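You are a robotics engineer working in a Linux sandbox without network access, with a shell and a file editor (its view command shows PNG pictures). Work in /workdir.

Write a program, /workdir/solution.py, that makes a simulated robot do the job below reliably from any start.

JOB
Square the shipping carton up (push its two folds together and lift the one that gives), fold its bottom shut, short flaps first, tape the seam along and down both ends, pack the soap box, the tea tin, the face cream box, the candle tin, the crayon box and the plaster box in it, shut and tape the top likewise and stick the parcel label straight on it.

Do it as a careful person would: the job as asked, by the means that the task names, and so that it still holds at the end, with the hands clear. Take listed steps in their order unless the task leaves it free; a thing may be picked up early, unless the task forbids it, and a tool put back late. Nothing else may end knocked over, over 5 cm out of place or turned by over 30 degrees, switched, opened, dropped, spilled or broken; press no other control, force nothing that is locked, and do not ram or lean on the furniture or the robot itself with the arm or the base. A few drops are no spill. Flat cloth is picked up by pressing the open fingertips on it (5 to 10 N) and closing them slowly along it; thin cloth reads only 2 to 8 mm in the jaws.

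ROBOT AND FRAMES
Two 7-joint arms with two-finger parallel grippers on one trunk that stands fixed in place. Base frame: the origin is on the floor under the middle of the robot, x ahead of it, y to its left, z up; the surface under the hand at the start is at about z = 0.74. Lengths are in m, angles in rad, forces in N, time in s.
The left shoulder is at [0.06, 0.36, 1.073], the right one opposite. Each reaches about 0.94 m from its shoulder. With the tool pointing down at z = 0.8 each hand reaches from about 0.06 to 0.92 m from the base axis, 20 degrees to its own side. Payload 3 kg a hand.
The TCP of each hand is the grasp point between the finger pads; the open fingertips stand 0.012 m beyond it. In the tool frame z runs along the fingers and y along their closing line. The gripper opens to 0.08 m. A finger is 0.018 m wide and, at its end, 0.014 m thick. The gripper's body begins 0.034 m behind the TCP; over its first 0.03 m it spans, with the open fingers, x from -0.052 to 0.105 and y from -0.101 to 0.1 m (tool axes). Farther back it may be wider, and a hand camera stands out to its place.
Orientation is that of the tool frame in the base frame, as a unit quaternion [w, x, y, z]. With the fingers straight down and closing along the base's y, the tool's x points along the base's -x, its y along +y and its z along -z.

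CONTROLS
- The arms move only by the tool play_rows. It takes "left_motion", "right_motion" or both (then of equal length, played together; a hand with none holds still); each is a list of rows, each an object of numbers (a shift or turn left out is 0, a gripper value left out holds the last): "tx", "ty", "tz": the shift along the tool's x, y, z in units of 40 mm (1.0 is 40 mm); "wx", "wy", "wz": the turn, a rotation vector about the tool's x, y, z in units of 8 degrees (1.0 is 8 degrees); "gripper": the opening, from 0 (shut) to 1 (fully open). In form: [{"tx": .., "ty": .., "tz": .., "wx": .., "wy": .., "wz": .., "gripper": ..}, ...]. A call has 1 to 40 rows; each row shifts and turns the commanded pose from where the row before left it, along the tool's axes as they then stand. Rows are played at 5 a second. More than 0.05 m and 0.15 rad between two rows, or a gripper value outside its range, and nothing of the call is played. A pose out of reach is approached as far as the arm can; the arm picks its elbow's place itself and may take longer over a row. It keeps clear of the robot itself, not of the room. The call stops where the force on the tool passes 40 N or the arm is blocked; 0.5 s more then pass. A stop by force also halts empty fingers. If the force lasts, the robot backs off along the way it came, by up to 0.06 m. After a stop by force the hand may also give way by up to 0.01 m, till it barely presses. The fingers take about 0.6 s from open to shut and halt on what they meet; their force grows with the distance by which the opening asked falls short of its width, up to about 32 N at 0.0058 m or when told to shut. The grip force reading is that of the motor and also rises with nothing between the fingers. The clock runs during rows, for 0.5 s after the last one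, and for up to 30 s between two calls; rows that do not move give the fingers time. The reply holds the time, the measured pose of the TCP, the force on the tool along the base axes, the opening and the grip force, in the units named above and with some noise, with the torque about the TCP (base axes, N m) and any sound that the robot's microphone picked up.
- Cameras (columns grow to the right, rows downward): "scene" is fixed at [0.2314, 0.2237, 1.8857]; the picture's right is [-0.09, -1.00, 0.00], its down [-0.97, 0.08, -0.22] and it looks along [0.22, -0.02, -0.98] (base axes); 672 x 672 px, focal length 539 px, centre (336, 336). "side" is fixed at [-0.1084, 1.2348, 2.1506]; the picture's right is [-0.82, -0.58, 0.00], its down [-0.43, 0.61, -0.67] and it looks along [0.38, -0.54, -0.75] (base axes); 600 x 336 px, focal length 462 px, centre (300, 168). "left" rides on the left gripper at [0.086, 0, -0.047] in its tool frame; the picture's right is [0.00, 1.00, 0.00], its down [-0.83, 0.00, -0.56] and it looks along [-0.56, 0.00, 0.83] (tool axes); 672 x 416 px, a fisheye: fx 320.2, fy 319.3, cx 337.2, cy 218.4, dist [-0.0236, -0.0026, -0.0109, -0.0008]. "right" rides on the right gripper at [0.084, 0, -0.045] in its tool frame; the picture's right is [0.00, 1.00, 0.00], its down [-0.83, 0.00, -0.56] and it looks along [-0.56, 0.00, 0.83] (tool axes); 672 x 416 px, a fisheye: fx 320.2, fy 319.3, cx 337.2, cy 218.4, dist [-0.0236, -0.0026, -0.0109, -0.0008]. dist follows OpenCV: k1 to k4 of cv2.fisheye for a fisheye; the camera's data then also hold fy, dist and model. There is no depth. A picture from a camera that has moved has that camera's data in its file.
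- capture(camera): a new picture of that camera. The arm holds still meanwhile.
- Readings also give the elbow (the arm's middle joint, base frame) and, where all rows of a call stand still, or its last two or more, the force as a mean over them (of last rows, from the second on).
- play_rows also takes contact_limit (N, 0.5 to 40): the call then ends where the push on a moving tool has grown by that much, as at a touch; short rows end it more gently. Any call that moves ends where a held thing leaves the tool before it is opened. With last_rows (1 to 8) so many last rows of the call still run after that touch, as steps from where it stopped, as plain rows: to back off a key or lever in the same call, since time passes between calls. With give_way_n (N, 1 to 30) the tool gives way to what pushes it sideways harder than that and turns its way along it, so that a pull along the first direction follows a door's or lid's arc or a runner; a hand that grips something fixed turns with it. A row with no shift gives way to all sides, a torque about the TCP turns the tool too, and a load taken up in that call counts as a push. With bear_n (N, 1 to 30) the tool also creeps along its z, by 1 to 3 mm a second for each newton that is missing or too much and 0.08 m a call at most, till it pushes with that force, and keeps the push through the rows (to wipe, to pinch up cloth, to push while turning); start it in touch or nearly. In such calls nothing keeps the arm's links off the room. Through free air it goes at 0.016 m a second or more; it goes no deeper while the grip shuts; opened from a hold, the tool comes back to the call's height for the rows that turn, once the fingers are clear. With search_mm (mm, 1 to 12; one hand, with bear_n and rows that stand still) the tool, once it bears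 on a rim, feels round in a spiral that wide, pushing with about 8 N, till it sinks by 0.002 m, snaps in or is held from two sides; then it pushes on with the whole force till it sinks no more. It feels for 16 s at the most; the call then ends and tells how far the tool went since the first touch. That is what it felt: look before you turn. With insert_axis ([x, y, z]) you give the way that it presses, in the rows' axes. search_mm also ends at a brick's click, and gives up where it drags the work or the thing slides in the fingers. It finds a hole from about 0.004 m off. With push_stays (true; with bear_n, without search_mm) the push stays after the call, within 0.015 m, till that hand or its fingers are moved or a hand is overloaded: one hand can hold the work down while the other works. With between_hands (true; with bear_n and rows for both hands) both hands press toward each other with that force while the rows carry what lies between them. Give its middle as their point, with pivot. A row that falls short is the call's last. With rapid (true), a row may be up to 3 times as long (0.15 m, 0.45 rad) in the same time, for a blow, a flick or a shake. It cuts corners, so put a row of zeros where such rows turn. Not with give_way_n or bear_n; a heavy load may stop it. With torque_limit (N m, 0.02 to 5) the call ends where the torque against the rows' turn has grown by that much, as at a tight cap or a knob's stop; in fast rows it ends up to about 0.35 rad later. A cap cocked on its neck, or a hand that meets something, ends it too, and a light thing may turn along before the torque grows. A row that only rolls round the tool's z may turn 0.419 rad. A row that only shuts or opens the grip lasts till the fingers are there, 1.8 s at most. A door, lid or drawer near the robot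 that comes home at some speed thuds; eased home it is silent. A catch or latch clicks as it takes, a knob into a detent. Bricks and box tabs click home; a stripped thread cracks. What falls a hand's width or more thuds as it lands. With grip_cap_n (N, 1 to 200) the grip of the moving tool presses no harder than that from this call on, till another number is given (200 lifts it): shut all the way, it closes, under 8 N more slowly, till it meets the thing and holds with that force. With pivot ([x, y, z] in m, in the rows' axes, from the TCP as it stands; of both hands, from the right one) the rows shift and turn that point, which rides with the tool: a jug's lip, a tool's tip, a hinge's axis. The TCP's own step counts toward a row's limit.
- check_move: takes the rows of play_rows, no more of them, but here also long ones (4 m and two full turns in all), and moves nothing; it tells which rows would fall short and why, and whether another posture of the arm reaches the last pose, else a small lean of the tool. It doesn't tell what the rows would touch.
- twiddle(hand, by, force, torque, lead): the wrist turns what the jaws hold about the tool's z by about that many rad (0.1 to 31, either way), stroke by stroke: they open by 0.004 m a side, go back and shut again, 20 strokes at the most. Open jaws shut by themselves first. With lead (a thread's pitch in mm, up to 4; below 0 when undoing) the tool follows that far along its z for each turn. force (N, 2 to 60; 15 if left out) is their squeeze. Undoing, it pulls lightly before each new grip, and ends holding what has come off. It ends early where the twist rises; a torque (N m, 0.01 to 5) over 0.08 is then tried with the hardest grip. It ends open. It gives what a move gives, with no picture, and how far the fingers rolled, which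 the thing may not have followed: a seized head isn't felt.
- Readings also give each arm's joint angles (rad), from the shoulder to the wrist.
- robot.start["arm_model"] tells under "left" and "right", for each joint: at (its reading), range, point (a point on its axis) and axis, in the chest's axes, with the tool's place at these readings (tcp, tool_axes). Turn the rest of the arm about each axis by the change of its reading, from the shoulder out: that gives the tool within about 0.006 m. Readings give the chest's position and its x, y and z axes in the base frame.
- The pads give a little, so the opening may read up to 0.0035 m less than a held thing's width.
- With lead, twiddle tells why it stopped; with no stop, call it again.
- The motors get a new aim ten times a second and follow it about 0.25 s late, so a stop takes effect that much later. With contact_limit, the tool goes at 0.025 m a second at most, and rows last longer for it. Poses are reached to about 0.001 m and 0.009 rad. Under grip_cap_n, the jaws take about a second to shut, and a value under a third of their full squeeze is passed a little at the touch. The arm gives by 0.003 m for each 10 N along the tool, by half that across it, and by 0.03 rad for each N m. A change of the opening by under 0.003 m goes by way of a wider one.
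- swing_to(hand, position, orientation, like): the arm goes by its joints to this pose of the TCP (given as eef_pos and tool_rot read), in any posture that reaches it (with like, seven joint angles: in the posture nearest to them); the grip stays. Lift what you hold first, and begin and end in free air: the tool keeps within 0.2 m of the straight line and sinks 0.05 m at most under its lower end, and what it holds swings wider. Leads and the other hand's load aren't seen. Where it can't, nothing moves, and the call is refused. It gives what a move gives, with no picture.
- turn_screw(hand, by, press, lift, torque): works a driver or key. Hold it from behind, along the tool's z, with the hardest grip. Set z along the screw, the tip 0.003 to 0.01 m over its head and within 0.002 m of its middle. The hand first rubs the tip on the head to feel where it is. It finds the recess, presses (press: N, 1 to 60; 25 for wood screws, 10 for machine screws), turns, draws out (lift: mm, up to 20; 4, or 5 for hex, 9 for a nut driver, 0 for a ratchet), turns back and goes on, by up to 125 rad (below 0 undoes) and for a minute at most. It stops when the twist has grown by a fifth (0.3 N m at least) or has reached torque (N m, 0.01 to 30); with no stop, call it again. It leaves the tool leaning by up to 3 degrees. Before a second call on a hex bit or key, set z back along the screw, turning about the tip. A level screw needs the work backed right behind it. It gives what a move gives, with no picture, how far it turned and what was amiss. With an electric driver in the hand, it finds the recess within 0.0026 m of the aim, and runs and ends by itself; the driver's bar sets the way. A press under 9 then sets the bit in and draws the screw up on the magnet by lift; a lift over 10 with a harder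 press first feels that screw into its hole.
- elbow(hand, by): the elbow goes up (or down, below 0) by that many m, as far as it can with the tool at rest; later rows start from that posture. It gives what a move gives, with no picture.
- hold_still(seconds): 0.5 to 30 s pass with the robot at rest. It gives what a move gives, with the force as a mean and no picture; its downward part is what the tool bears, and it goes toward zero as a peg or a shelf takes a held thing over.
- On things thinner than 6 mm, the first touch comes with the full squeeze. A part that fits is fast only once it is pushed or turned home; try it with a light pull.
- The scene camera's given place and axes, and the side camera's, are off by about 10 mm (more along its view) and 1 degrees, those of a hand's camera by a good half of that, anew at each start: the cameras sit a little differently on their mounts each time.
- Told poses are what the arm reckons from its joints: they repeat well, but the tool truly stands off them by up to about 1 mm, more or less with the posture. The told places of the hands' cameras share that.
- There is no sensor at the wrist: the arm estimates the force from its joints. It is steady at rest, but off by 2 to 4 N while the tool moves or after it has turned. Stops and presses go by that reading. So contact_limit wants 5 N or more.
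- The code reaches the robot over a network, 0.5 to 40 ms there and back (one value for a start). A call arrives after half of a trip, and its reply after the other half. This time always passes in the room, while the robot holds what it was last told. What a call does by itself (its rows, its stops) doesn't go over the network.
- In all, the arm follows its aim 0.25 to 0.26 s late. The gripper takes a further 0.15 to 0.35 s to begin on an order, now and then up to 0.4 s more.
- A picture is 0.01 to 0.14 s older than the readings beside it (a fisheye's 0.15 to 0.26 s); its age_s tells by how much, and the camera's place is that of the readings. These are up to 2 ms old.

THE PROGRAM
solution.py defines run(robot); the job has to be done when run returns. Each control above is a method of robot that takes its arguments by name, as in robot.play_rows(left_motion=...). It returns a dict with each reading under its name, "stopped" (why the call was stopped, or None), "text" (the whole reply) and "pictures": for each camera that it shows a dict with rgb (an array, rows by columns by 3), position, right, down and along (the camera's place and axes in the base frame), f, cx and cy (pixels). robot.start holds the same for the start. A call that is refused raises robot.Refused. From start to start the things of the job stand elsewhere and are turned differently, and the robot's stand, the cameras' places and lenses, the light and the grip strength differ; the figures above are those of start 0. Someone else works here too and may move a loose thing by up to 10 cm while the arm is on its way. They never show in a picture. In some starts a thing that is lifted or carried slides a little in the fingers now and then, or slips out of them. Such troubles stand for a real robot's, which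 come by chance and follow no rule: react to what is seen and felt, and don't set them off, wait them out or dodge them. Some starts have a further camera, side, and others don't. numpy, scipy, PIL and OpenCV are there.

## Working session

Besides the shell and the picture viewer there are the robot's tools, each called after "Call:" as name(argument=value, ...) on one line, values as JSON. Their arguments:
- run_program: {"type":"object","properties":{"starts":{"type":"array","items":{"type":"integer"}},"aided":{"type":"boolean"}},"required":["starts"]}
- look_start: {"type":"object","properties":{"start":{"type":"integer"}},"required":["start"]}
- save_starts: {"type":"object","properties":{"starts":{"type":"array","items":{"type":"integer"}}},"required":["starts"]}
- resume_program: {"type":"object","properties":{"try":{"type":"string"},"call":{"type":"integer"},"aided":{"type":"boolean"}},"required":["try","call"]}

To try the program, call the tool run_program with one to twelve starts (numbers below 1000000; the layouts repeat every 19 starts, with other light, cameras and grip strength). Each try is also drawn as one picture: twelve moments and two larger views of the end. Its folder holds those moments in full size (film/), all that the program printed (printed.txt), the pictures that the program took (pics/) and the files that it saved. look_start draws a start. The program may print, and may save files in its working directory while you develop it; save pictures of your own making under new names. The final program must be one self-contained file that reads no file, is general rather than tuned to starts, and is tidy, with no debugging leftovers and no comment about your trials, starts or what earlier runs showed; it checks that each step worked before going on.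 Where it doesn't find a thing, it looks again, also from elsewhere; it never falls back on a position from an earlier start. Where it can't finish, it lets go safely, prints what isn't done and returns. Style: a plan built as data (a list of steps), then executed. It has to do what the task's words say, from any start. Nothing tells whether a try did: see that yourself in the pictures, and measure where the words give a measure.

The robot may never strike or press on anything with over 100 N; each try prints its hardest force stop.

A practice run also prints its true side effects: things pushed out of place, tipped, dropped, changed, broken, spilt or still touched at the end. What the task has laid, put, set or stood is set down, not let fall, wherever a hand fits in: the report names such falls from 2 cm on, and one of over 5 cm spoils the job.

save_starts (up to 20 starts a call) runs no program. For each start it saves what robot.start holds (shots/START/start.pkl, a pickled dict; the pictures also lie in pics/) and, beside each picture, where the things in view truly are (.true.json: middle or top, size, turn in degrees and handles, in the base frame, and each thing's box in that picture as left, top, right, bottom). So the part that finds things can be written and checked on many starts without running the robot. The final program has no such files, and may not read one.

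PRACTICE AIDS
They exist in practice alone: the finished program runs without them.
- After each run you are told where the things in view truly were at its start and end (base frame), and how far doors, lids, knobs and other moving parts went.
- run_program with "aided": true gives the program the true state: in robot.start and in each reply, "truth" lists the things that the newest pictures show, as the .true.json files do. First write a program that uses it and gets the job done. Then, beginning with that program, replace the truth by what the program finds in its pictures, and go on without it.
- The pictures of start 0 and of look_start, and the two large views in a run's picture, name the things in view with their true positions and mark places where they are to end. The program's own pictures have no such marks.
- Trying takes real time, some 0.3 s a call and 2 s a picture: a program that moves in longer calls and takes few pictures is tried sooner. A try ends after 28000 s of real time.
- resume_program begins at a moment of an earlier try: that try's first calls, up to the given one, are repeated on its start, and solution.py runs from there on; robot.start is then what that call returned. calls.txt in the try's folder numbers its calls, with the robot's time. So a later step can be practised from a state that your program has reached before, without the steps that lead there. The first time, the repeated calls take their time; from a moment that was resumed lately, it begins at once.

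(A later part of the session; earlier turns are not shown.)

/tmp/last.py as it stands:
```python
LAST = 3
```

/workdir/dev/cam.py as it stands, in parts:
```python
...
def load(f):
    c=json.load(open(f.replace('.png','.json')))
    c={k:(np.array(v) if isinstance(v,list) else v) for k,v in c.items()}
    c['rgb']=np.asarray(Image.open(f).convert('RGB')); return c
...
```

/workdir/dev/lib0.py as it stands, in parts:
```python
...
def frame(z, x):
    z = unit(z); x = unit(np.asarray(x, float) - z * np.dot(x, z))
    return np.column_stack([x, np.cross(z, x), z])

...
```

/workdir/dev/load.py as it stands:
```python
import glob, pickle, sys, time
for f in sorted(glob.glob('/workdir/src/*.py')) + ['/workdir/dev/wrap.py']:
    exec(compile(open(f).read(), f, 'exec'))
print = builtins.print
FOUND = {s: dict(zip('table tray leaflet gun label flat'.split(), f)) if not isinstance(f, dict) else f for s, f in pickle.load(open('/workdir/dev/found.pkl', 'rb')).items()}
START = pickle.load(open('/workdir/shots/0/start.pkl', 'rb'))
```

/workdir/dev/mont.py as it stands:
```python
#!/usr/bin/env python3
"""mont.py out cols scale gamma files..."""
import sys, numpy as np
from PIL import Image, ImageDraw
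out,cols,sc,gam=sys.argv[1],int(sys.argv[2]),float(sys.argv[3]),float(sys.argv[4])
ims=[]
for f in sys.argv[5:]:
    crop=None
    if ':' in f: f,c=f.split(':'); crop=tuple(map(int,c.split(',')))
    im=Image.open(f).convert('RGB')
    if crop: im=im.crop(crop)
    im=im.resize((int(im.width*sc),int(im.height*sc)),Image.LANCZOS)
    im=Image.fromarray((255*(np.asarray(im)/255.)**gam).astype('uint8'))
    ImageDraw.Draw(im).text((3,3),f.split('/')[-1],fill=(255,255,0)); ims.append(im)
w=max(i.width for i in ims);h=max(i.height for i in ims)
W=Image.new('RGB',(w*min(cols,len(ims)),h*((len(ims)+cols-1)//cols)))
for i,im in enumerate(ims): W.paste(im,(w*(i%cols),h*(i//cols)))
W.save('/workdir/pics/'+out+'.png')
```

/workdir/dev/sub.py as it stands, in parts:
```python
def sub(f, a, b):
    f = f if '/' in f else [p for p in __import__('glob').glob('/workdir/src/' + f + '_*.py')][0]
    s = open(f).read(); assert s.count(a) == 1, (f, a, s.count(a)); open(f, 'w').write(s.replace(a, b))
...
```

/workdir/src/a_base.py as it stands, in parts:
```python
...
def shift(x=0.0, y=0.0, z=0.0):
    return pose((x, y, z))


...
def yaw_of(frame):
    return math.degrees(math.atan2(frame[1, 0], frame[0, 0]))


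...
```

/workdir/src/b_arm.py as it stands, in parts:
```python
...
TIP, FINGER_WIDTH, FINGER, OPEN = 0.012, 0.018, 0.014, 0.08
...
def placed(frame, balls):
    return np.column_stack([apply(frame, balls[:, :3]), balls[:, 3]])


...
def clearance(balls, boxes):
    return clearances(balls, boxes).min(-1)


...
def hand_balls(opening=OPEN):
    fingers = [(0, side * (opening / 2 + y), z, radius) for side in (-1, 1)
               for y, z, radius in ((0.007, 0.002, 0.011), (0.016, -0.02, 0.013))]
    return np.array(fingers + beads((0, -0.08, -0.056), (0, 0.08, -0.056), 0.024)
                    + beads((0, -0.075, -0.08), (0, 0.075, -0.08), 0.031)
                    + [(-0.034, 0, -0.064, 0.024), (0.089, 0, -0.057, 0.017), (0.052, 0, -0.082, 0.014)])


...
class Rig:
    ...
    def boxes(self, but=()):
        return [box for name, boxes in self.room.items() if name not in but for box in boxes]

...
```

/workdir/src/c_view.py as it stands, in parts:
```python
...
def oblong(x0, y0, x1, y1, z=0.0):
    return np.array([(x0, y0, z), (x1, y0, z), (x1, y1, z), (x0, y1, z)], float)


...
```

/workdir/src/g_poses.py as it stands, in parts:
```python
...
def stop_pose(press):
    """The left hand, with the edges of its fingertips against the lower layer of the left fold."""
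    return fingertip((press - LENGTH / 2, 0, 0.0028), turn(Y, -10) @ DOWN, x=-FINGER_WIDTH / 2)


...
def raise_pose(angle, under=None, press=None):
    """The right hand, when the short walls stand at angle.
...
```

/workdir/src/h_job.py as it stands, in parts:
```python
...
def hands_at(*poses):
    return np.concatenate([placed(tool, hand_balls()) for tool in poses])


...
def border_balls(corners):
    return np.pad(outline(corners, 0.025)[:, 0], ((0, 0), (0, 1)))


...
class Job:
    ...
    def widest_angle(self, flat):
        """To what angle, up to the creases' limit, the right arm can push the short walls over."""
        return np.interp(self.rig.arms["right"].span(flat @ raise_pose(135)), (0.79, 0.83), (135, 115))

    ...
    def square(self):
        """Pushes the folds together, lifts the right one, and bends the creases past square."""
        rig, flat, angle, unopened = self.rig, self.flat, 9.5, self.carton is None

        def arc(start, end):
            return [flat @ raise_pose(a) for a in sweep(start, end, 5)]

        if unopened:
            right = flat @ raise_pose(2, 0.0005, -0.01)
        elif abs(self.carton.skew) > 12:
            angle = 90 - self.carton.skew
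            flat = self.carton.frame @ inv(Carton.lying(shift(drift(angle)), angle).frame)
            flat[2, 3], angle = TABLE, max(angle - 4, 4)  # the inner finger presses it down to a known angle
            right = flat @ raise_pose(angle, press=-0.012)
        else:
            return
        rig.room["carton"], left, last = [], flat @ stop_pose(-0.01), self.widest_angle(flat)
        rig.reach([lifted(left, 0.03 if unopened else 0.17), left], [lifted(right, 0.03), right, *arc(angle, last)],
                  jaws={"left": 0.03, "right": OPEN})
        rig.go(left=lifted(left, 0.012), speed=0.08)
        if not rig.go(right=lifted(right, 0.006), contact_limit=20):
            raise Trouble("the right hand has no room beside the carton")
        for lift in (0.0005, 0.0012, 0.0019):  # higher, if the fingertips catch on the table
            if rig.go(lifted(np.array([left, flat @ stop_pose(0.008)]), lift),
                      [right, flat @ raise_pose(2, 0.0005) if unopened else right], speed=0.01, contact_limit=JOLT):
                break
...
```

Call:
run_program(starts=[1033,1032,1025,1027], aided=true)

```text
start 1033: the program ran to its end; ended at 168 s after 96 calls; force stops 0; side effects: none; picture: runs/089_start1033/film.png
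truly, at the start (base frame, m): shipping carton middle [0.531, 0.157, 0.742], turned -74.0 degrees; soap box middle [0.704, 0.499, 0.758], turned -141.0 degrees; shipping carton inside top [0.488, 0.145, 0.828], turned -74.0 degrees; tea tin middle [0.623, 0.44, 0.765], turned -124.0 degrees; face cream box middle [0.543, 0.381, 0.765], turned -148.0 degrees; candle tin middle [0.653, 0.569, 0.761], turned -179.0 degrees; crayon box middle [0.573, 0.51, 0.754], turned -146.0 degrees; plaster box middle [0.492, 0.451, 0.757], turned -140.0 degrees; parcel label middle [0.61, -0.374, 0.815], turned -102.0 degrees; shipping carton back bottom flap middle [0.486, -0.032, 0.752], turned to 0.0 degrees (shut 90.0, open 0.0); shipping carton back wall middle [0.577, -0.007, 0.752], turned to 178.0 degrees (shut 90.0, open 0.0); shipping carton front bottom flap middle [0.441, 0.132, 0.742], turned to 0.0 degrees (shut 90.0, open 0.0); shipping carton left bottom flap middle [0.435, 0.167, 0.749], turned to 0.0 degrees (shut 90.0, open 0.0); shipping carton left wall middle [0.522, 0.191, 0.749], turned to 2.0 degrees (shut 90.0, open 0.0); shipping carton back top flap middle [0.667, 0.018, 0.752], turned to 0.0 degrees (shut 90.0, open 0.0); shipping carton front top flap middle [0.621, 0.182, 0.742], turned to 0.0 degrees (shut 90.0, open 0.0)
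truly, at the end (base frame, m): shipping carton middle [0.468, 0.131, 0.742], turned -83.0 degrees; soap box middle [0.704, 0.499, 0.758], turned -141.0 degrees; shipping carton inside top [0.424, 0.126, 0.828], turned -83.0 degrees; tea tin middle [0.623, 0.44, 0.765], turned -124.0 degrees; face cream box middle [0.543, 0.381, 0.765], turned -148.0 degrees; candle tin middle [0.653, 0.569, 0.761], turned -179.0 degrees; crayon box middle [0.573, 0.51, 0.754], turned -146.0 degrees; plaster box middle [0.492, 0.451, 0.757], turned -140.0 degrees; parcel label middle [0.61, -0.374, 0.815], turned -102.0 degrees; shipping carton back wall middle [0.469, 0.129, 0.915], turned to 90.9 degrees (shut 90.0, open 0.0); shipping carton back bottom flap middle [0.375, 0.118, 0.915], turned to 0.0 degrees (shut 90.0, open 0.0); shipping carton right bottom flap middle [0.393, -0.001, 0.828], turned to 0.0 degrees (shut 90.0, open 0.0); shipping carton left wall middle [0.455, 0.251, 0.829], turned to 89.1 degrees (shut 90.0, open 0.0); shipping carton back top flap middle [0.562, 0.139, 0.915], turned to 0.0 degrees (shut 90.0, open 0.0); shipping carton left bottom flap middle [0.365, 0.241, 0.829], turned to 0.0 degrees (shut 90.0, open 0.0); shipping carton right wall middle [0.482, 0.009, 0.829], turned to 89.1 degrees (shut 90.0, open 0.0)
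truly, parts that move: shipping carton back bottom flap turns from 90 (shut) to 0 (open) degrees: 0 at the start, 0 to 0 on the way, 0 at the end; shipping carton back wall turns from 90 (shut) to 0 (open) degrees: 178 at the start, 45 to 178 on the way, 90.9 at the end; shipping carton front bottom flap turns from 90 (shut) to 0 (open) degrees: 0 at the start, 0 to 0.1 on the way, 0.1 at the end; shipping carton left bottom flap turns from 90 (shut) to 0 (open) degrees: 0 at the start, 0 to 0 on the way, 0 at the end; shipping carton left wall turns from 90 (shut) to 0 (open) degrees: 2 at the start, 2 to 135 on the way, 89.1 at the end; shipping carton back top flap turns from 90 (shut) to 0 (open) degrees: 0 at the start, 0 to 0 on the way, 0 at the end; shipping carton front top flap turns from 90 (shut) to 0 (open) degrees: 0 at the start, 0 to 0.1 on the way, 0.1 at the end; shipping carton left top flap turns from 90 (shut) to 0 (open) degrees: 0 at the start, 0 to 0 on the way, 0 at the end
trouble 3 #53 square:1902 the carton is not square
flaws [] left 0

start 1032: the program ran to its end; ended at 99 s after 53 calls; force stops 0; side effects: none; picture: runs/089_start1032/film.png
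truly, at the start (base frame, m): shipping carton middle [0.483, 0.16, 0.742], turned -90.0 degrees; soap box middle [0.446, 0.473, 0.758], turned 41.0 degrees; shipping carton inside top [0.438, 0.16, 0.828], turned -90.0 degrees; tea tin middle [0.525, 0.534, 0.765], turned 58.0 degrees; face cream box middle [0.604, 0.595, 0.765], turned 34.0 degrees; candle tin middle [0.498, 0.405, 0.761], turned 3.0 degrees; crayon box middle [0.577, 0.466, 0.754], turned 36.0 degrees; plaster box middle [0.656, 0.527, 0.757], turned 42.0 degrees; parcel label middle [0.532, -0.38, 0.815], turned -90.0 degrees; picking tray middle [0.551, 0.5, 0.747], turned 38.0 degrees; shipping carton back top flap middle [0.577, -0.01, 0.752], turned to 0.0 degrees (shut 90.0, open 0.0); shipping carton back wall middle [0.483, -0.01, 0.752], turned to 178.0 degrees (shut 90.0, open 0.0); shipping carton right wall middle [0.483, -0.045, 0.745], turned to 2.0 degrees (shut 90.0, open 0.0); shipping carton front top flap middle [0.577, 0.16, 0.742], turned to 0.0 degrees (shut 90.0, open 0.0); shipping carton back bottom flap middle [0.389, -0.01, 0.752], turned to 0.0 degrees (shut 90.0, open 0.0); shipping carton left top flap middle [0.573, 0.195, 0.749], turned to 0.0 degrees (shut 90.0, open 0.0)
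truly, at the end (base frame, m): shipping carton middle [0.45, 0.138, 0.742], turned -89.0 degrees; soap box middle [0.446, 0.473, 0.758], turned 41.0 degrees; shipping carton inside top [0.405, 0.137, 0.828], turned -89.0 degrees; tea tin middle [0.525, 0.534, 0.765], turned 58.0 degrees; face cream box middle [0.604, 0.595, 0.765], turned 34.0 degrees; candle tin middle [0.498, 0.405, 0.761], turned 3.0 degrees; crayon box middle [0.577, 0.466, 0.754], turned 36.0 degrees; plaster box middle [0.656, 0.527, 0.757], turned 42.0 degrees; parcel label middle [0.532, -0.38, 0.815], turned -90.0 degrees; shipping carton back wall middle [0.45, 0.133, 0.915], turned to 91.5 degrees (shut 90.0, open 0.0); shipping carton back bottom flap middle [0.356, 0.131, 0.915], turned to 0.0 degrees (shut 90.0, open 0.0); shipping carton right bottom flap middle [0.363, 0.012, 0.828], turned to 0.0 degrees (shut 90.0, open 0.0); shipping carton left wall middle [0.447, 0.257, 0.829], turned to 88.5 degrees (shut 90.0, open 0.0); shipping carton left bottom flap middle [0.358, 0.255, 0.829], turned to 0.0 degrees (shut 90.0, open 0.0); shipping carton back top flap middle [0.544, 0.135, 0.915], turned to 0.0 degrees (shut 90.0, open 0.0); shipping carton right wall middle [0.453, 0.014, 0.829], turned to 88.5 degrees (shut 90.0, open 0.0)
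truly, parts that move: shipping carton back top flap turns from 90 (shut) to 0 (open) degrees: 0 at the start, 0 to 0 on the way, 0 at the end; shipping carton back wall turns from 90 (shut) to 0 (open) degrees: 178 at the start, 45 to 178 on the way, 91.5 at the end; shipping carton right wall turns from 90 (shut) to 0 (open) degrees: 2 at the start, 2 to 135 on the way, 88.5 at the end; shipping carton front top flap turns from 90 (shut) to 0 (open) degrees: 0 at the start, 0 to 0.1 on the way, 0.1 at the end; shipping carton back bottom flap turns from 90 (shut) to 0 (open) degrees: 0 at the start, 0 to 0 on the way, 0 at the end; shipping carton left top flap turns from 90 (shut) to 0 (open) degrees: 0 at the start, 0 to 0 on the way, 0 at the end; shipping carton right bottom flap turns from 90 (shut) to 0 (open) degrees: -0 at the start, -0 to -0 on the way, 0 at the end; shipping carton left wall turns from 90 (shut) to 0 (open) degrees: 2 at the start, 2 to 101.8 on the way, 88.5 at the end
flaws [] left 0

start 1025: the program ran to its end; ended at 126 s after 71 calls; force stops 0; side effects: none; picture: runs/089_start1025/film.png
truly, at the start (base frame, m): shipping carton middle [0.377, 0.27, 0.742], turned -3.0 degrees; soap box middle [0.645, 0.471, 0.758], turned 168.0 degrees; shipping carton inside top [0.374, 0.226, 0.828], turned -3.0 degrees; tea tin middle [0.549, 0.497, 0.765], turned -175.0 degrees; face cream box middle [0.452, 0.524, 0.765], turned 161.0 degrees; candle tin middle [0.668, 0.554, 0.761], turned 130.0 degrees; crayon box middle [0.571, 0.581, 0.754], turned 163.0 degrees; plaster box middle [0.475, 0.607, 0.757], turned 169.0 degrees; parcel label middle [0.474, -0.378, 0.815], turned -86.0 degrees; picking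 tray middle [0.56, 0.539, 0.747], turned 165.0 degrees; shipping carton front top flap middle [0.383, 0.364, 0.742], turned to 0.0 degrees (shut 90.0, open 0.0); shipping carton left top flap middle [0.347, 0.362, 0.749], turned to 0.0 degrees (shut 90.0, open 0.0); shipping carton back top flap middle [0.552, 0.354, 0.752], turned to 0.0 degrees (shut 90.0, open 0.0); shipping carton back bottom flap middle [0.541, 0.167, 0.752], turned to 0.0 degrees (shut 90.0, open 0.0); shipping carton left wall middle [0.342, 0.273, 0.749], turned to 2.0 degrees (shut 90.0, open 0.0); shipping carton front bottom flap middle [0.371, 0.177, 0.742], turned to 0.0 degrees (shut 90.0, open 0.0)
truly, at the end (base frame, m): shipping carton middle [0.514, 0.238, 0.742], turned -85.0 degrees; soap box middle [0.645, 0.471, 0.758], turned 168.0 degrees; tea tin middle [0.549, 0.497, 0.765], turned -175.0 degrees; face cream box middle [0.452, 0.524, 0.765], turned 161.0 degrees; candle tin middle [0.668, 0.554, 0.761], turned 130.0 degrees; crayon box middle [0.571, 0.581, 0.754], turned 163.0 degrees; plaster box middle [0.475, 0.607, 0.757], turned 169.0 degrees; parcel label middle [0.474, -0.378, 0.815], turned -86.0 degrees; shipping carton back bottom flap middle [0.421, 0.226, 0.915], turned to 0.4 degrees (shut 90.0, open 0.0); shipping carton back wall middle [0.515, 0.234, 0.915], turned to 91.6 degrees (shut 90.0, open 0.0); shipping carton left bottom flap middle [0.415, 0.35, 0.829], turned to 0.0 degrees (shut 90.0, open 0.0); shipping carton right bottom flap middle [0.435, 0.107, 0.828], turned to -0.0 degrees (shut 90.0, open 0.0); shipping carton left wall middle [0.504, 0.357, 0.829], turned to 88.4 degrees (shut 90.0, open 0.0); shipping carton back top flap middle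 [0.608, 0.242, 0.915], turned to 0.0 degrees (shut 90.0, open 0.0); shipping carton right wall middle [0.525, 0.115, 0.829], turned to 88.4 degrees (shut 90.0, open 0.0); shipping carton left top flap middle [0.594, 0.365, 0.829], turned to 0.0 degrees (shut 90.0, open 0.0)
truly, parts that move: shipping carton front top flap turns from 90 (shut) to 0 (open) degrees: 0 at the start, 0 to 0.1 on the way, 0.1 at the end; shipping carton left top flap turns from 90 (shut) to 0 (open) degrees: 0 at the start, 0 to 0 on the way, 0 at the end; shipping carton back top flap turns from 90 (shut) to 0 (open) degrees: 0 at the start, 0 to 0 on the way, 0 at the end; shipping carton back bottom flap turns from 90 (shut) to 0 (open) degrees: 0 at the start, 0 to 0.5 on the way, 0.4 at the end; shipping carton left wall turns from 90 (shut) to 0 (open) degrees: 2 at the start, 2 to 135 on the way, 88.4 at the end; shipping carton front bottom flap turns from 90 (shut) to 0 (open) degrees: 0 at the start, 0 to 0.1 on the way, 0.1 at the end; shipping carton back wall turns from 90 (shut) to 0 (open) degrees: 178 at the start, 45 to 178 on the way, 91.6 at the end; shipping carton right top flap turns from 90 (shut) to 0 (open) degrees: -0 at the start, -0 to -0 on the way, -0 at the end
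trouble 2 #35 lay_out:1853 the flat carton has not followed the hands
flaws [] left 0

start 1027: the program ran to its end; ended at 100 s after 53 calls; force stops 0; side effects: none; picture: runs/089_start1027/film.png
truly, at the start (base frame, m): shipping carton middle [0.385, 0.177, 0.742], turned -75.0 degrees; soap box middle [0.531, 0.447, 0.758], turned 127.0 degrees; shipping carton inside top [0.342, 0.165, 0.828], turned -75.0 degrees; tea tin middle [0.475, 0.53, 0.765], turned 144.0 degrees; face cream box middle [0.418, 0.612, 0.765], turned 120.0 degrees; candle tin middle [0.602, 0.496, 0.761], turned 89.0 degrees; crayon box middle [0.545, 0.578, 0.754], turned 122.0 degrees; plaster box middle [0.489, 0.661, 0.757], turned 128.0 degrees; parcel label middle [0.494, -0.325, 0.815], turned -91.0 degrees; shipping carton back top flap middle [0.52, 0.038, 0.752], turned to 0.0 degrees (shut 90.0, open 0.0); shipping carton front top flap middle [0.475, 0.202, 0.742], turned to 0.0 degrees (shut 90.0, open 0.0); shipping carton back wall middle [0.43, 0.013, 0.752], turned to 178.0 degrees (shut 90.0, open 0.0); shipping carton left top flap middle [0.462, 0.234, 0.749], turned to 0.0 degrees (shut 90.0, open 0.0); carton leaflet middle [0.802, 0.221, 0.873], turned -88.0 degrees; shipping carton left wall middle [0.375, 0.21, 0.749], turned to 2.0 degrees (shut 90.0, open 0.0); shipping carton back bottom flap middle [0.339, -0.012, 0.752], turned to 0.0 degrees (shut 90.0, open 0.0)
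truly, at the end (base frame, m): shipping carton middle [0.524, 0.196, 0.742], turned -81.0 degrees; soap box middle [0.531, 0.447, 0.758], turned 127.0 degrees; shipping carton inside top [0.48, 0.188, 0.828], turned -81.0 degrees; tea tin middle [0.475, 0.53, 0.765], turned 144.0 degrees; face cream box middle [0.418, 0.612, 0.765], turned 120.0 degrees; candle tin middle [0.602, 0.496, 0.761], turned 89.0 degrees; crayon box middle [0.545, 0.578, 0.754], turned 122.0 degrees; plaster box middle [0.489, 0.661, 0.757], turned 128.0 degrees; parcel label middle [0.494, -0.325, 0.815], turned -91.0 degrees; shipping carton back bottom flap middle [0.432, 0.176, 0.915], turned to 0.0 degrees (shut 90.0, open 0.0); shipping carton back wall middle [0.525, 0.191, 0.915], turned to 91.6 degrees (shut 90.0, open 0.0); shipping carton left bottom flap middle [0.416, 0.299, 0.829], turned to 0.0 degrees (shut 90.0, open 0.0); shipping carton right bottom flap middle [0.455, 0.059, 0.828], turned to 0.0 degrees (shut 90.0, open 0.0); shipping carton left wall middle [0.505, 0.314, 0.829], turned to 88.4 degrees (shut 90.0, open 0.0); shipping carton back top flap middle [0.617, 0.206, 0.915], turned to 0.0 degrees (shut 90.0, open 0.0); shipping carton right wall middle [0.544, 0.073, 0.829], turned to 88.4 degrees (shut 90.0, open 0.0)
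truly, parts that move: shipping carton back top flap turns from 90 (shut) to 0 (open) degrees: 0 at the start, 0 to 0 on the way, 0 at the end; shipping carton front top flap turns from 90 (shut) to 0 (open) degrees: 0 at the start, 0 to 0.1 on the way, 0.1 at the end; shipping carton back wall turns from 90 (shut) to 0 (open) degrees: 178 at the start, 45 to 178 on the way, 91.6 at the end; shipping carton left top flap turns from 90 (shut) to 0 (open) degrees: 0 at the start, 0 to 0 on the way, 0 at the end; shipping carton left wall turns from 90 (shut) to 0 (open) degrees: 2 at the start, 2 to 135 on the way, 88.4 at the end; shipping carton back bottom flap turns from 90 (shut) to 0 (open) degrees: 0 at the start, 0 to 0 on the way, 0 at the end; shipping carton right top flap turns from 90 (shut) to 0 (open) degrees: -0 at the start, -0 to -0 on the way, -0 at the end; shipping carton right bottom flap turns from 90 (shut) to 0 (open) degrees: -0 at the start, -0 to -0 on the way, 0 at the end
flaws [] left 0
```

```bash
cd /workdir; for f in runs/089*/log.txt; do awk '/== 3 square/{s=1} /== 4 /{s=0} s&&/play(1[89]|20) .*L\(.*R\(/{print FILENAME, $0}' $f | cut -c1-200; done
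```

```text
runs/089_start1025/log.txt   #61 play19 t=109.1 L(0.501,0.392,0.757) F(-0,3,1) o29.7 R(0.522,0.158,0.919) F(-0,-5,2) o80.1 | lw=101 C=516,214,742,-85,0 
runs/089_start1027/log.txt   #43 play19 t=83.0 L(0.502,0.347,0.756) F(-0,3,0) o30.0 R(0.538,0.115,0.920) F(-3,-4,2) o80.1 d(-0,-2,1) | lw=101 C=528,169,742,-81,0 
runs/089_start1032/log.txt   #43 play19 t=82.1 L(0.450,0.292,0.756) F(1,6,-1) o30.1 R(0.455,0.058,0.919) F(-1,-5,2) o80.0 | lw=102 C=450,112,742,-89,0 
runs/089_start1033/log.txt   #43 play19 t=80.3 L(0.452,0.290,0.757) F(-0,-1,-2) o30.0 R(0.482,0.059,0.918) F(-1,-1,-2) o79.6 |  
runs/089_start1033/log.txt   #83 play19 t=148.3 L(0.454,0.286,0.757) F(1,3,0) o30.0 R(0.478,0.052,0.920) F(-1,-4,5) o80.0 | lw=100 C=471,109,742,-83,0 
```

```bash
cd /workdir; dev/lg 089_start1033 0 3 | grep -v "WAY\|ANCH\|swin" | cut -c1-190 | grep "FLAT\|GUN\|play1[5-9]\|==\|blue\|#3[78]\|#7[78]"; grep -n "def free_spot" -A24 src/h_job.py; sed -n 246,256p src/h_job.py; sed -n '/^def execute/,$p' src/h_job.py
```

```text
== 0 find the things (call 0,cpu 1,21:02)
FLAT (.532,.162,-74) err [1. 5.] 0
GUN (.449,-.218,1) err [0. 2.] 0
== 1 make room for taping (call 20,cpu 21,21:03)
== 2 make room round the flat carton (call 20,cpu 21,21:03)
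FLAT (.532,.159,-74) err [1. 2.] 0
FLAT (.469,.161,-83) err [ 2. -0.] 0
== 3 square the carton up (call 32,cpu 24,21:04)
 #37 play2 t=63.0 L(.451,.301,.765) F(-2,-1,3) o30.0 | 
 #38 play1 t=64.5 R(.503,-.101,.775) F(1,-1,5) o79.6 | 
 #39 play15 t=68.0 L(.454,.282,.754) F(1,1,0) o30.0 R(.503,-.089,.773) F(0,-4,11) o79.6 d(2,-4,5) | C=468,153,742,-82,0 bluet=449,-207,769,0,0 
 #40 play18 t=72.1 R(.495,-.046,.871) F(-1,-1,-1) o79.6 | 
 #42 play9 t=76.0 R(.503,-.100,.783) F(-1,1,-1) o79.6 | bluet=447,-202,769,-1,0 
 #43 play19 t=80.3 L(.452,.290,.757) F(-0,-1,-2) o30.0 R(.482,.059,.918) F(-1,-1,-2) o79.6 | 
== 2 make room round the flat carton (call 60,cpu 34,21:06)
FLAT (.468,.159,-83) err [-0. 6.] 0
FLAT (.468,.155,-84) err [3. 0.] 0
== 3 square the carton up (call 72,cpu 37,21:06)
 #77 play2 t=131.0 L(.453,.295,.765) F(-1,-0,0) o30.0 | 
 #78 play1 t=132.5 R(.495,-.107,.773) F(0,0,0) o79.7 | 
 #79 play15 t=136.0 L(.454,.281,.754) F(-1,15,1) o30.0 d(-1,4,0) R(.495,-.099,.767) F(0,-12,2) o80.0 d(1,-6,-1) | C=464,151,742,-83,0 bluet=447,-199,769,-3,0 
 #80 play18 t=140.2 R(.491,-.057,.872) F(-0,-13,9) o80.0 d(2,-6,1) | lw=41 
 #83 play19 t=148.3 L(.454,.286,.757) F(1,3,0) o30.0 R(.478,.052,.920) F(-1,-4,5) o80.0 | lw=100 C=471,109,742,-83,0 
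184:    def free_spot(self, balls, near, yaws, inset, extra=lambda spot: 0):
185-        """A frame on the table, close to the given one, at which the balls are clear of everything."""
186-        edge, others = self.table[0, 3], self.rig.boxes(but=("table", "carton", "shelf", "stand"))
187-        places = np.array(list(itertools.product(max(edge + inset, 0.45) + np.arange(0, 0.13, 0.01),
188-                                                 near[1, 3] + np.arange(-0.2, 0.201, 0.01), [TABLE], [0])))
189-        spots = []
190-        for yaw in yaws:
191-            gaps = clearance(placed(turn(Z, yaw), balls) + places[:, None], others)
192-            costs = (norm(places[:, :2] - near[:2, 3], axis=1) + abs(wrap(yaw - yaw_of(near))) / 400
193-                     + 15 * np.maximum(0.008 - gaps, 0) + 2 * np.maximum(0.025 - gaps, 0))
194-            spots += [(costs[k], level(*places[k, :3], yaw))
195-                      for k in np.argsort(costs)[[0, 1, 2, 4, 7, 11, 17, 25, 35]]]
196-        return min(spots, key=lambda spot: spot[0] + extra(spot[1]))[1]
197-
198-    def work_spot(self):
199-        """Where the right arm can run the tape gun over the carton from end to end."""
200-        left, right = (self.rig.arms[hand].shoulder[:2] for hand in HANDS)
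201-        others = self.rig.boxes(but=("table", "carton", "stand"))
202-        walls = border_balls(oblong(-0.125, -0.09, 0.125, 0.09, 0.015))
203-
204-        def cost(spot):
205-            return (abs(norm(spot[:2, 3] - right) - 0.625) + abs(spot[1, 3] - 0.05) / 3
206-                    + np.interp(norm(spot[:2, 3] - left), (0.33, 0.38, 0.42, 0.6, 0.8), (0.8, 0.04, 0, 0, 0.2))
207-                    + 2 * max(self.table[0, 3] + 0.115 - spot[0, 3], 0)
208-                    + 10 * max(0.01 - clearance(placed(spot, TAPING_HAND), self.rig.room["leaflet"]), 0)
        return np.interp(self.rig.arms["right"].span(flat @ raise_pose(135)), (0.79, 0.83), (135, 115))

    def lay_out(self):
        """Slides the flat carton to where both hands have room at its folds."""
        rig = self.rig
        if self.carton and self.carton.skew < 85:
            return
        self.carton, rig.room["carton"] = None, []
        border = border_balls(oblong(-0.122, -0.138, 0.292, 0.138, 0.01))
        needed = np.concatenate([border, hands_at(stop_pose(-0.01), raise_pose(2, 0, -0.01))])
        middle = shift(WIDTH / 2)
def execute(job, plan, at=0):
    """Works through the plan; returns the steps that are left undone."""
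    troubles, failed = Counter(), None
    while at < len(plan):
        step = plan[at]
        try:
            if failed:
                job.recover(failed.keeps)
                failed = None
            step.action(job, *step.arguments)
            at += 1
        except (Trouble, job.rig.robot.Refused) as trouble:
            print(f"Trouble in the step '{step.title}': {trouble}")
            troubles[at] += 1
            if troubles[at] == TRIES:
                break
            if not failed:
                failed, at = step, at - step.back
    return plan[at:]


def run(robot):
    job = Job(robot)
    undone = [step.title for step in execute(job, PLAN)]
    if undone:
        for hand in HANDS:
            with suppress(Trouble, robot.Refused):
                job.let_go(hand)
    undone = job.flaws + undone
    print("Not done: " + "; ".join(undone) if undone else "The parcel is packed, taped and labelled.")
```

```bash
cd /workdir; cat > /tmp/t4.py <<'E'
exec(open('/workdir/dev/load.py').read())
S=pickle.load(open('/workdir/runs/089_start1033/states.pkl','rb'))
s=pickle.loads(S[3][2]); room={n:[(Drum if d else Box)(f,-h,h) for f,h,d in bs] for n,bs in s['room'].items()}
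flat=s['job']['flat']; print(flat[:3,3],yaw_of(flat), s['job']['table'][:3,3])
border = border_balls(oblong(-0.122, -0.138, 0.292, 0.138, 0.01))
for n,bs in room.items():
    if bs and n not in('table','carton'): print(n,[round(1000*float(clearance(placed(flat,b),bs))) for b in (border,hands_at(stop_pose(-0.01)),hands_at(raise_pose(2,0,-0.01)))], [(np.round(b.frame[:3,3],3),np.round(b.half,3)) for b in bs][:3] if n=='gun' else '')
B=placed(flat,hands_at(raise_pose(2,0,-0.01)))
g=[float(clearance(b[None],room['gun'])) for b in B]
for k in np.argsort(g)[:5]: print(round(g[k],4),np.round(B[k],3),np.round(hand_balls(OPEN)[k],3))
E
python3 /tmp/t4.py; grep -n "^def hand_balls" -B14 -A14 src/*.py | cut -d- -f3- | cut -c1-130; python3 dev/mont.py m 2 1 0.6 runs/089_start1033/film/0[3-6]*.png
```

```text
[0.4692 0.1607 0.74  ] -82.58333333333333 [0.352 0.654 0.74 ]
stand [147, 188, 243] 
rack [427, 828, 356] 
shelf [621, 590, 588] 
tray [13, 8, 320] 
gun [15, 406, -9] [(array([ 0.459, -0.218,  0.764]), array([0.07 , 0.012, 0.024])), (array([ 0.579, -0.189,  0.769]), array([0.054, 0.054, 0.029])), (array([ 0.659, -0.236,  0.769]), array([0.039, 0.023, 0.029]))]
leaflet [102, 258, 201] 
feeder [187, 576, 111] 
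items [56, 12, 361] 
-0.0087 [ 0.514 -0.187  0.809  0.024] [ 0.    -0.08  -0.056  0.024]
-0.0031 [ 0.512 -0.17   0.813  0.024] [ 0.    -0.062 -0.056  0.024]
0.0055 [ 0.51  -0.153  0.816  0.024] [ 0.    -0.044 -0.056  0.024]
0.0064 [ 0.514 -0.187  0.834  0.031] [ 0.    -0.075 -0.08   0.031]
0.0078 [ 0.511 -0.158  0.778  0.013] [ 0.    -0.056 -0.02   0.013]

def clearances(balls, boxes):
    return np.min([box.distance(balls[..., :3]) for box in boxes], axis=0) - balls[..., 3]


def clearance(balls, boxes):
    return clearances(balls, boxes).min(-1)


def spacing(one, two):
    a, b = one[..., :, None, :], two[..., None, :, :]
    return (norm(a[..., :3] - b[..., :3], axis=-1) - a[..., 3] - b[..., 3]).min((-1, -2))


src/b_arm.py:44:def hand_balls(opening=OPEN):
    fingers = [(0, side * (opening / 2 + y), z, radius) for side in (-1, 1)
               for y, z, radius in ((0.007, 0.002, 0.011), (0.016, -0.02, 0.013))]
    return np.array(fingers + beads((0, -0.08, -0.056), (0, 0.08, -0.056), 0.024)
                    + beads((0, -0.075, -0.08), (0, 0.075, -0.08), 0.031)
                    + [(-0.034, 0, -0.064, 0.024), (0.089, 0, -0.057, 0.017), (0.052, 0, -0.082, 0.014)])


def steps(start, path, speed=TOP_SPEED, spin=TOP_SPIN):
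    """The poses, one for each row, that lead from start through the path."""
    return [between(a, b, share) for a, b in zip([start, *path], path)
            for share in np.linspace(0, 1, row_count(a, b, speed, spin) + 1)[1:]]


def row_count(a, b, speed, spin):
```

View /workdir/pics/m.png

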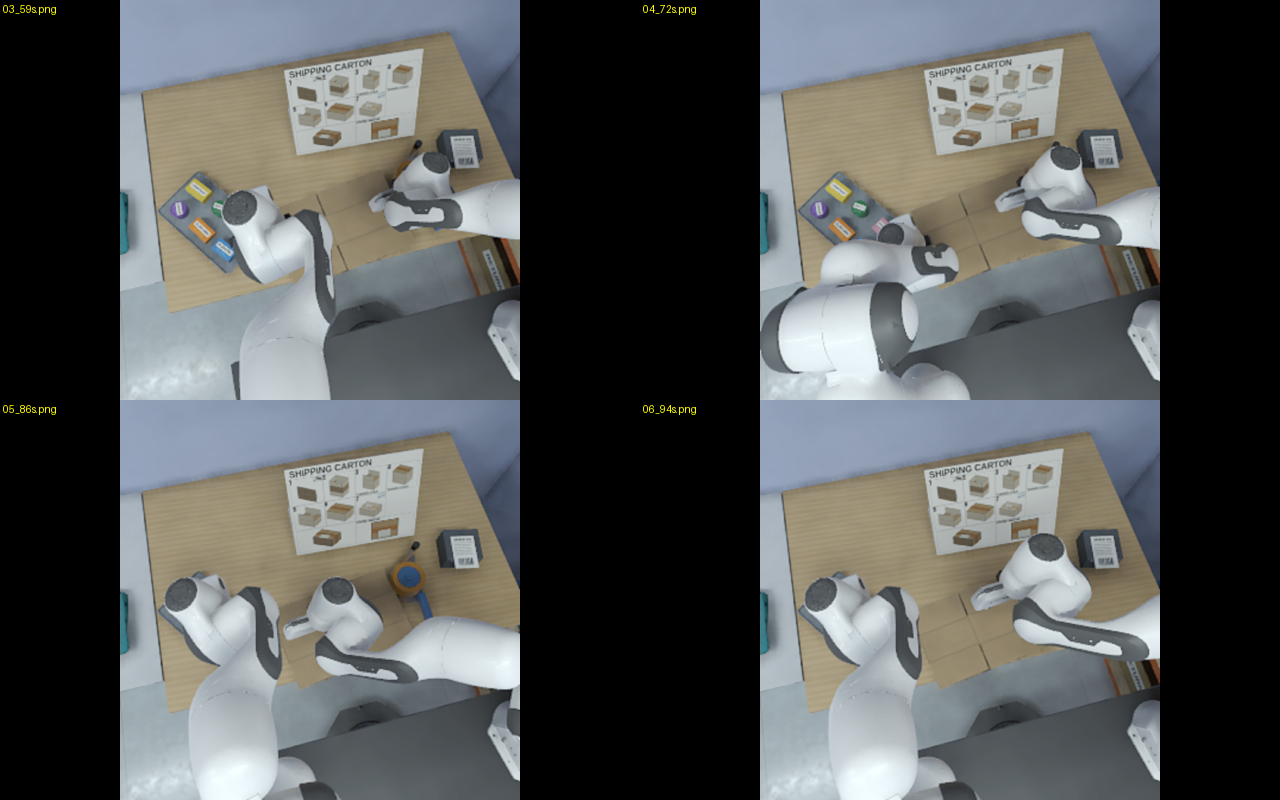

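```bash
cd /workdir; cat dev/load.py; sed -n 1,60p dev/dry.py | cut -c1-220; dev/lg 089_start1033 2 2 | cut -c1-170 | head -16; grep -n -A8 "^def drag_pose" src/g_poses.py
```

```text
import glob, pickle, sys, time
for f in sorted(glob.glob('/workdir/src/*.py')) + ['/workdir/dev/wrap.py']:
    exec(compile(open(f).read(), f, 'exec'))
print = builtins.print
FOUND = {s: dict(zip('table tray leaflet gun label flat'.split(), f)) if not isinstance(f, dict) else f for s, f in pickle.load(open('/workdir/dev/found.pkl', 'rb')).items()}
START = pickle.load(open('/workdir/shots/0/start.pkl', 'rb'))
"""dry.py [-v] starts: the plan on a kinematic robot, with things where they are expected"""
import sys, os; sys.path.insert(0, '/workdir/dev'); from fake import Fake
exec(open('/workdir/dev/load.py').read())
LAY = pickle.load(open('/workdir/dev/layouts.pkl', 'rb')); V = '-v' in sys.argv
exec(open('/workdir/dev/exe.py').read()); ANG = {}
def layout(n):
    """n >= 19: layout n % 19 seen from another stand"""
    f = dict(FOUND[n % 19]); T = LAY[n % 19]; r = np.random.default_rng(n)
    d = vec(r.choice([.25, .3, .35, .4, .45]), r.choice([.55, .6, .65, .7, .75]), TABLE) - f['table'][:3, 3] if n >= 19 else 0 * X; d[2] = 0
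    f = {k: pose(d) @ v @ (level(*r.normal(0, .003, 2), 0, r.normal(0, 1)) if n >= 19 and k != 'table' else pose()) for k, v in f.items()}
    return f, {i.name: dict(T[i.name], centre=d + T[i.name]['centre']) for i in ITEMS}
def dry(n):
    f, T = layout(n); worst = {}; cur = [None]
    def watch(s, e):
        for h, err in e.items():
            b = job.rig.arms[h].balls(s.q[h][None], np.concatenate([hand_balls(s.op[h]), job.rig.load[h] * (1, 1, 1, .4 if h == 'left' or 'label' in cur[0] else 1)]))[0]
            o = HANDS[h == 'left']; ob = job.rig.arms[o].balls(s.q[o][None], np.concatenate([hand_balls(s.op[o]), job.rig.load[o]]))[0]
            vals = {h[0] + ' miss': .004 - np.max(err), 'arms': spacing(b, ob) - .005, **{h[0] + ' ' + k: clearance(b[12:], v) + (.003 if k == 'table' else 0 if k == 'items' else -.005) for k, v in job.rig.room.items() i
            for k, v in vals.items():
                if v < worst.get(k, (0,))[0] and not (k == 'r table' and 'tape gun' in cur[0]):
                    own = job.rig.arms[h].owner + [7] * 99; tag = ''
                    if k == 'arms': i, j = np.unravel_index((norm(b[:, None, :3] - ob[:, :3], axis=-1) - b[:, None, 3] - ob[:, 3]).argmin(), (len(b), len(ob))); tag = f'{h[0]}{own[i]}-{own[j]}'
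                    elif 'miss' not in k: tag = own[12 + np.min([x.distance(b[12:, :3]) - b[12:, 3] for x in job.rig.room[k[2:]]], 0).argmin()]
                    worst[k] = (round(float(v), 3), tag, *[fr.lineno for fr in traceback.extract_stack() if 'h_job' in fr.filename])
    r = Fake(n % 19, watch); job = Job(r)
    job.eyes.take = lambda *h: job.rig.wait() or [0, 0]; job.eyes.calibrate = job.eyes.corrected = lambda v: v
    items = {i.name: i._replace(place=level(*T[i.name]['centre'][:2], TRAY_FLOOR, 0 if i.shape == 'tin' else T[i.name]['yaw'])) for i in ITEMS}
    globals().update(TopView=lambda *a: 0, find_carton=lambda v, g, *o: g, handle_share=lambda *v: 1, untaped=lambda *a: [], share_inside=lambda *a: 1, fit_item=lambda i, *a: (i, 1), find_item=lambda i, *a, **k: items[i[
                     **{'find_' + n: lambda *a, n=n, **k: f[n] if getattr(job, n) is None else getattr(job, n) for n in f})
    globals()['find_label'] = lambda v, z=None, r=0, **k: f['label'] if z is None else job.label_place()
    job.rig.force = lambda h: vec(0, 10 * own_side(h), 20) * r.calls
    jaws = job.rig.jaws; way0 = job.rig.way
    def way(h, *a):
        w = way0(h, *a)
        if '-w' in sys.argv and (w.swings or w.strain > .03): print('    way', h, [fr.lineno for fr in traceback.extract_stack() if 'h_job' in fr.filename], f'strain {w.strain:.2f}', 'SWING' if w.swings else '', w.trail[
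        return w
    job.rig.way = way
    def fake_jaws(h, o):
        if o == 0: o = .022 if 'take the tape' in cur[0] else step.arguments[0].size[1] if 'pack' in cur[0] else .003 if 'bring' in cur[0] else 0
        return jaws(h, o)
    job.rig.jaws = fake_jaws; go0 = job.rig.go
    def go(*a, **k):
        if 'room for taping' in cur[0] and 'contact_limit' in k:
            p = apply(inv(job.leaflet) @ k['left'], (-.009, 0, .012)); c = -.16 ** 2 / p[1]; job.leaflet = job.leaflet @ shift(.095, c) @ turn(Z, -math.degrees((p[0] - .018) / (p[1] - c))) @ shift(-.095, -c); print(n, 'N
        return go0(*a, **k)
    job.rig.go = go
    first, last = (int(os.environ.get(k, v)) for k, v in (('F', 0), ('L', 99)))
    for k, step in list(enumerate(PLAN))[first:last + 1]:
        if k == first and k: s, (r.q, r.op, r.aim) = pickle.load(open(f'/tmp/w/s{n}_{k}', 'rb')); restore(job, s); job.rig.wait()
        pickle.dump((state_of(job), (r.q, r.op, r.aim)), open(f'/tmp/w/s{n}_{k}', 'wb'))
        cur[0] = step.title; worst.clear(); t, sw, c = r.t, r.swings, time.process_time()
        try: step.action(job, *step.arguments); msg = ''
        except Trouble as e: msg = 'TROUBLE ' + str(e) + ' @' + str([fr.lineno for fr in traceback.extract_tb(sys.exc_info()[2]) if 'h_job' in fr.filename])
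        bad = {k: v for k, v in worst.items() if v[0] < -.002}
        if V or bad or msg: print(n, k, step.title, f't={r.t - t:.0f} swings={r.swings - sw} cpu={time.process_time() - c:.1f}', bad or '', msg, xyyaw(job.carton.frame if job.carton else job.flat))
        if msg: break
    print(n, f'total t={r.t:.0f} swings={r.swings} calls={r.calls}', 'edge', f['table'][0, 3].round(2), 'work', xyyaw(job.work_spot()), flush=True)
    return job
if __name__ == '__main__':
    for n in [int(a) for a in sys.argv[1:] if a[0] != '-']: job = dry(n)
--- 089_start1033
== 2 make room round the flat carton (call 20,cpu 21,21:03)
 #21 play9 t=39.4 L(.517,.193,.965) F(-2,-0,2) o4.0 R(.555,-.003,.966) F(-3,2,3) o4.0 | 
FLAT (.532,.159,-74) err [1. 2.] 0
 #25 play4 t=43.0 L(.517,.190,.777) F(-3,-0,0) o4.0 R(.555,-.007,.778) F(-2,3,3) o4.0 | 
 #26 play4 t=44.4 L(.517,.190,.764) F(-5,2,11) o3.8 d(-0,1,3) R(.555,-.007,.767) F(-6,1,13) o4.0 d(-0,-0,5) | 
 #27 play11 t=47.1 L(.460,.195,.765) F(1,-4,8) o4.2 d(1,0,2) R(.459,-.004,.767) F(3,4,10) o3.3 d(3,0,5) | C=468,161,742,-82,0 
 #28 play2 t=48.0 L(.458,.196,.822) F(-0,-1,2) o4.0 R(.456,-.005,.821) F(-2,3,1) o4.0 | 
 #29 play11 t=50.8 L(.455,.266,.972) F(-2,-1,0) o30.0 R(.434,-.067,.988) F(0,1,0) o79.6 | 
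FLAT (.469,.161,-83) err [ 2. -0.] 0
== 2 make room round the flat carton (call 60,cpu 34,21:06)
 #61 play4 t=109.1 L(.458,.190,.967) F(-0,-0,-0) o4.0 R(.473,-.008,.965) F(-2,4,-0) o3.6 | 
FLAT (.468,.159,-83) err [-0. 6.] 0
 #65 play4 t=112.6 L(.457,.187,.780) F(1,-2,1) o4.0 R(.471,-.011,.778) F(-3,2,1) o3.6 | 
 #66 play4 t=113.9 L(.456,.187,.765) F(0,-4,7) o3.6 d(-0,-1,3) R(.471,-.011,.767) F(-5,0,13) o3.6 d(0,-1,5) | 
 #67 play3 t=115.0 L(.455,.189,.765) F(1,-3,7) o3.8 d(0,-1,2) R(.465,-.009,.767) F(3,4,15) o3.5 d(3,-1,5) | C=466,155,742,-84,0 
12:def drag_pose(hand, flat, slant):
13-    """In the base frame: a hand with its fingertips on the flat carton, on a line that slants to its length.
14-
15-    It leans to its own side, the more so if the other hand is ahead of it or behind it; the left
16-    one also leans away from a shoulder that is near, and the right one toward one that is far.
17-    """
18-    own, row = own_side(hand), flat @ shift(0.07) @ turn(Z, slant)
19-    point = apply(row, (-0.105, 0, 0.011) if hand == "left" else (0.105, 0, FLAT_TOP))
20-    outward = np.interp(point[0], (0.40, 0.52, 0.62, 0.74), (20, 0, 0, 0) if hand == "left" else (0, 0, 0, -15))
```

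```bash
cd /workdir; grep -n "^def shift" -A2 src/a_base.py; cat > /tmp/t4.py <<'E'
exec(open('/workdir/dev/load.py').read())
for d in sorted(glob.glob('/workdir/runs/08[2689]*/states.pkl')):
    S=pickle.load(open(d,'rb'))
    if 3 not in S: continue
    s=pickle.loads(S[3][2]); room={n:[(Drum if d else Box)(f,-h,h) for f,h,d in bs] for n,bs in s['room'].items()}
    flat=s['job']['flat']; o=sum((b for n,b in room.items() if n not in('table','carton')),[])
    print(d[14:-11],int(d[23:-11])%19,[[round(1000*float(clearance(placed(flat@shift(0,y),b),o))) for b in (hands_at(stop_pose(-0.01)),hands_at(raise_pose(2,0,-0.01)))] for y in (0,-.008,-.016,.008)])
E
python3 /tmp/t4.py
```

```text
55:def shift(x=0.0, y=0.0, z=0.0):
56-    return pose((x, y, z))
57-
082_start1007 0 [[22, 29], [24, 36], [28, 43], [21, 23]]
082_start1009 2 [[10, 3], [9, 11], [7, 16], [11, -4]]
082_start1010 3 [[12, 6], [16, 6], [20, 6], [9, 5]]
082_start1011 4 [[21, 64], [23, 64], [22, 65], [15, 61]]
082_start1012 5 [[69, 21], [74, 23], [79, 24], [64, 14]]
082_start1013 6 [[13, 2], [20, 9], [20, 17], [6, -5]]
082_start1014 7 [[9, -9], [15, -3], [20, 4], [5, -12]]
082_start68 11 [[17, 19], [20, 24], [22, 24], [13, 12]]
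086_start1015 8 [[13, 7], [13, 15], [13, 19], [13, 0]]
086_start1016 9 [[33, 11], [37, 13], [42, 16], [30, 9]]
086_start1017 10 [[7, -3], [8, 4], [10, 12], [9, -9]]
086_start1018 11 [[12, 11], [16, 17], [21, 17], [8, 4]]
086_start1020 13 [[103, 15], [109, 21], [115, 28], [97, 8]]
086_start1023 16 [[11, 19], [4, 12], [-2, 5], [6, 27]]
086_start1024 17 [[15, 6], [15, 6], [14, 5], [16, 7]]
086_start1025 18 [[23, 16], [25, 11], [29, 6], [21, 22]]
088_start1011 4 [[24, 49], [23, 56], [22, 62], [22, 43]]
088_start1014 7 [[11, -10], [16, -4], [22, 2], [7, -13]]
088_start1017 10 [[8, -4], [10, 3], [12, 10], [8, -10]]
088_start1018 11 [[16, 19], [19, 24], [21, 24], [13, 12]]
088_start1023 16 [[12, 15], [10, 8], [3, 1], [4, 22]]
088_start1024 17 [[10, 11], [6, 10], [5, 10], [10, 11]]
088_start1032 6 [[15, 4], [16, 11], [15, 18], [8, -3]]
088_start1033 7 [[6, 2], [10, 5], [15, 5], [0, -4]]
089_start1025 18 [[7, 11], [0, 5], [-6, -1], [8, 17]]
089_start1027 1 [[4, 8], [1, 1], [-3, -6], [5, 16]]
089_start1032 6 [[14, 5], [15, 12], [15, 19], [7, -2]]
089_start1033 7 [[8, -9], [12, -3], [18, 3], [4, -12]]
```

```bash
cd /workdir; cat > /tmp/e.py <<'E'
exec(open('/workdir/dev/sub.py').read())
sub('h','right = flat @ raise_pose(2, 0.0005, -0.01)','right = raise_pose(2, 0.0005, -0.01)')
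sub('h','right = flat @ raise_pose(angle, press=-0.012)','right = raise_pose(angle, press=-0.012)')
sub('h','''        rig.room["carton"], left, last = [], flat @ stop_pose(-0.01), self.widest_angle(flat)
''','''        rig.room["carton"], left = [], stop_pose(-0.01)
        flat = max((flat @ shift(y=y) for y in (0, -0.008, 0.008, -0.016)),  # off the middle, if room is short
                   key=lambda at: min(clearance(hands_at(at @ left, at @ right), rig.boxes(but=("table",))), 0.003))
        left, right, last = flat @ left, flat @ right, self.widest_angle(flat)
''')
E
python3 /tmp/e.py; grep -n -A3 "def boxes" src/b_arm.py; L=4 python3 dev/dry.py 7 | tail -3; echo "LAST = 4" > /tmp/last.py; ./build dev/wrap.py dev/aid.py dev/exe.py /tmp/last.py
```

```text
205:    def boxes(self, but=()):
206-        return [box for name, boxes in self.room.items() if name not in but for box in boxes]
207-
208-    def carried(self, hand):
7 total t=89 swings=3 calls=50 edge 0.35 work (0.418,0.134,10)
2850 solution.py
```

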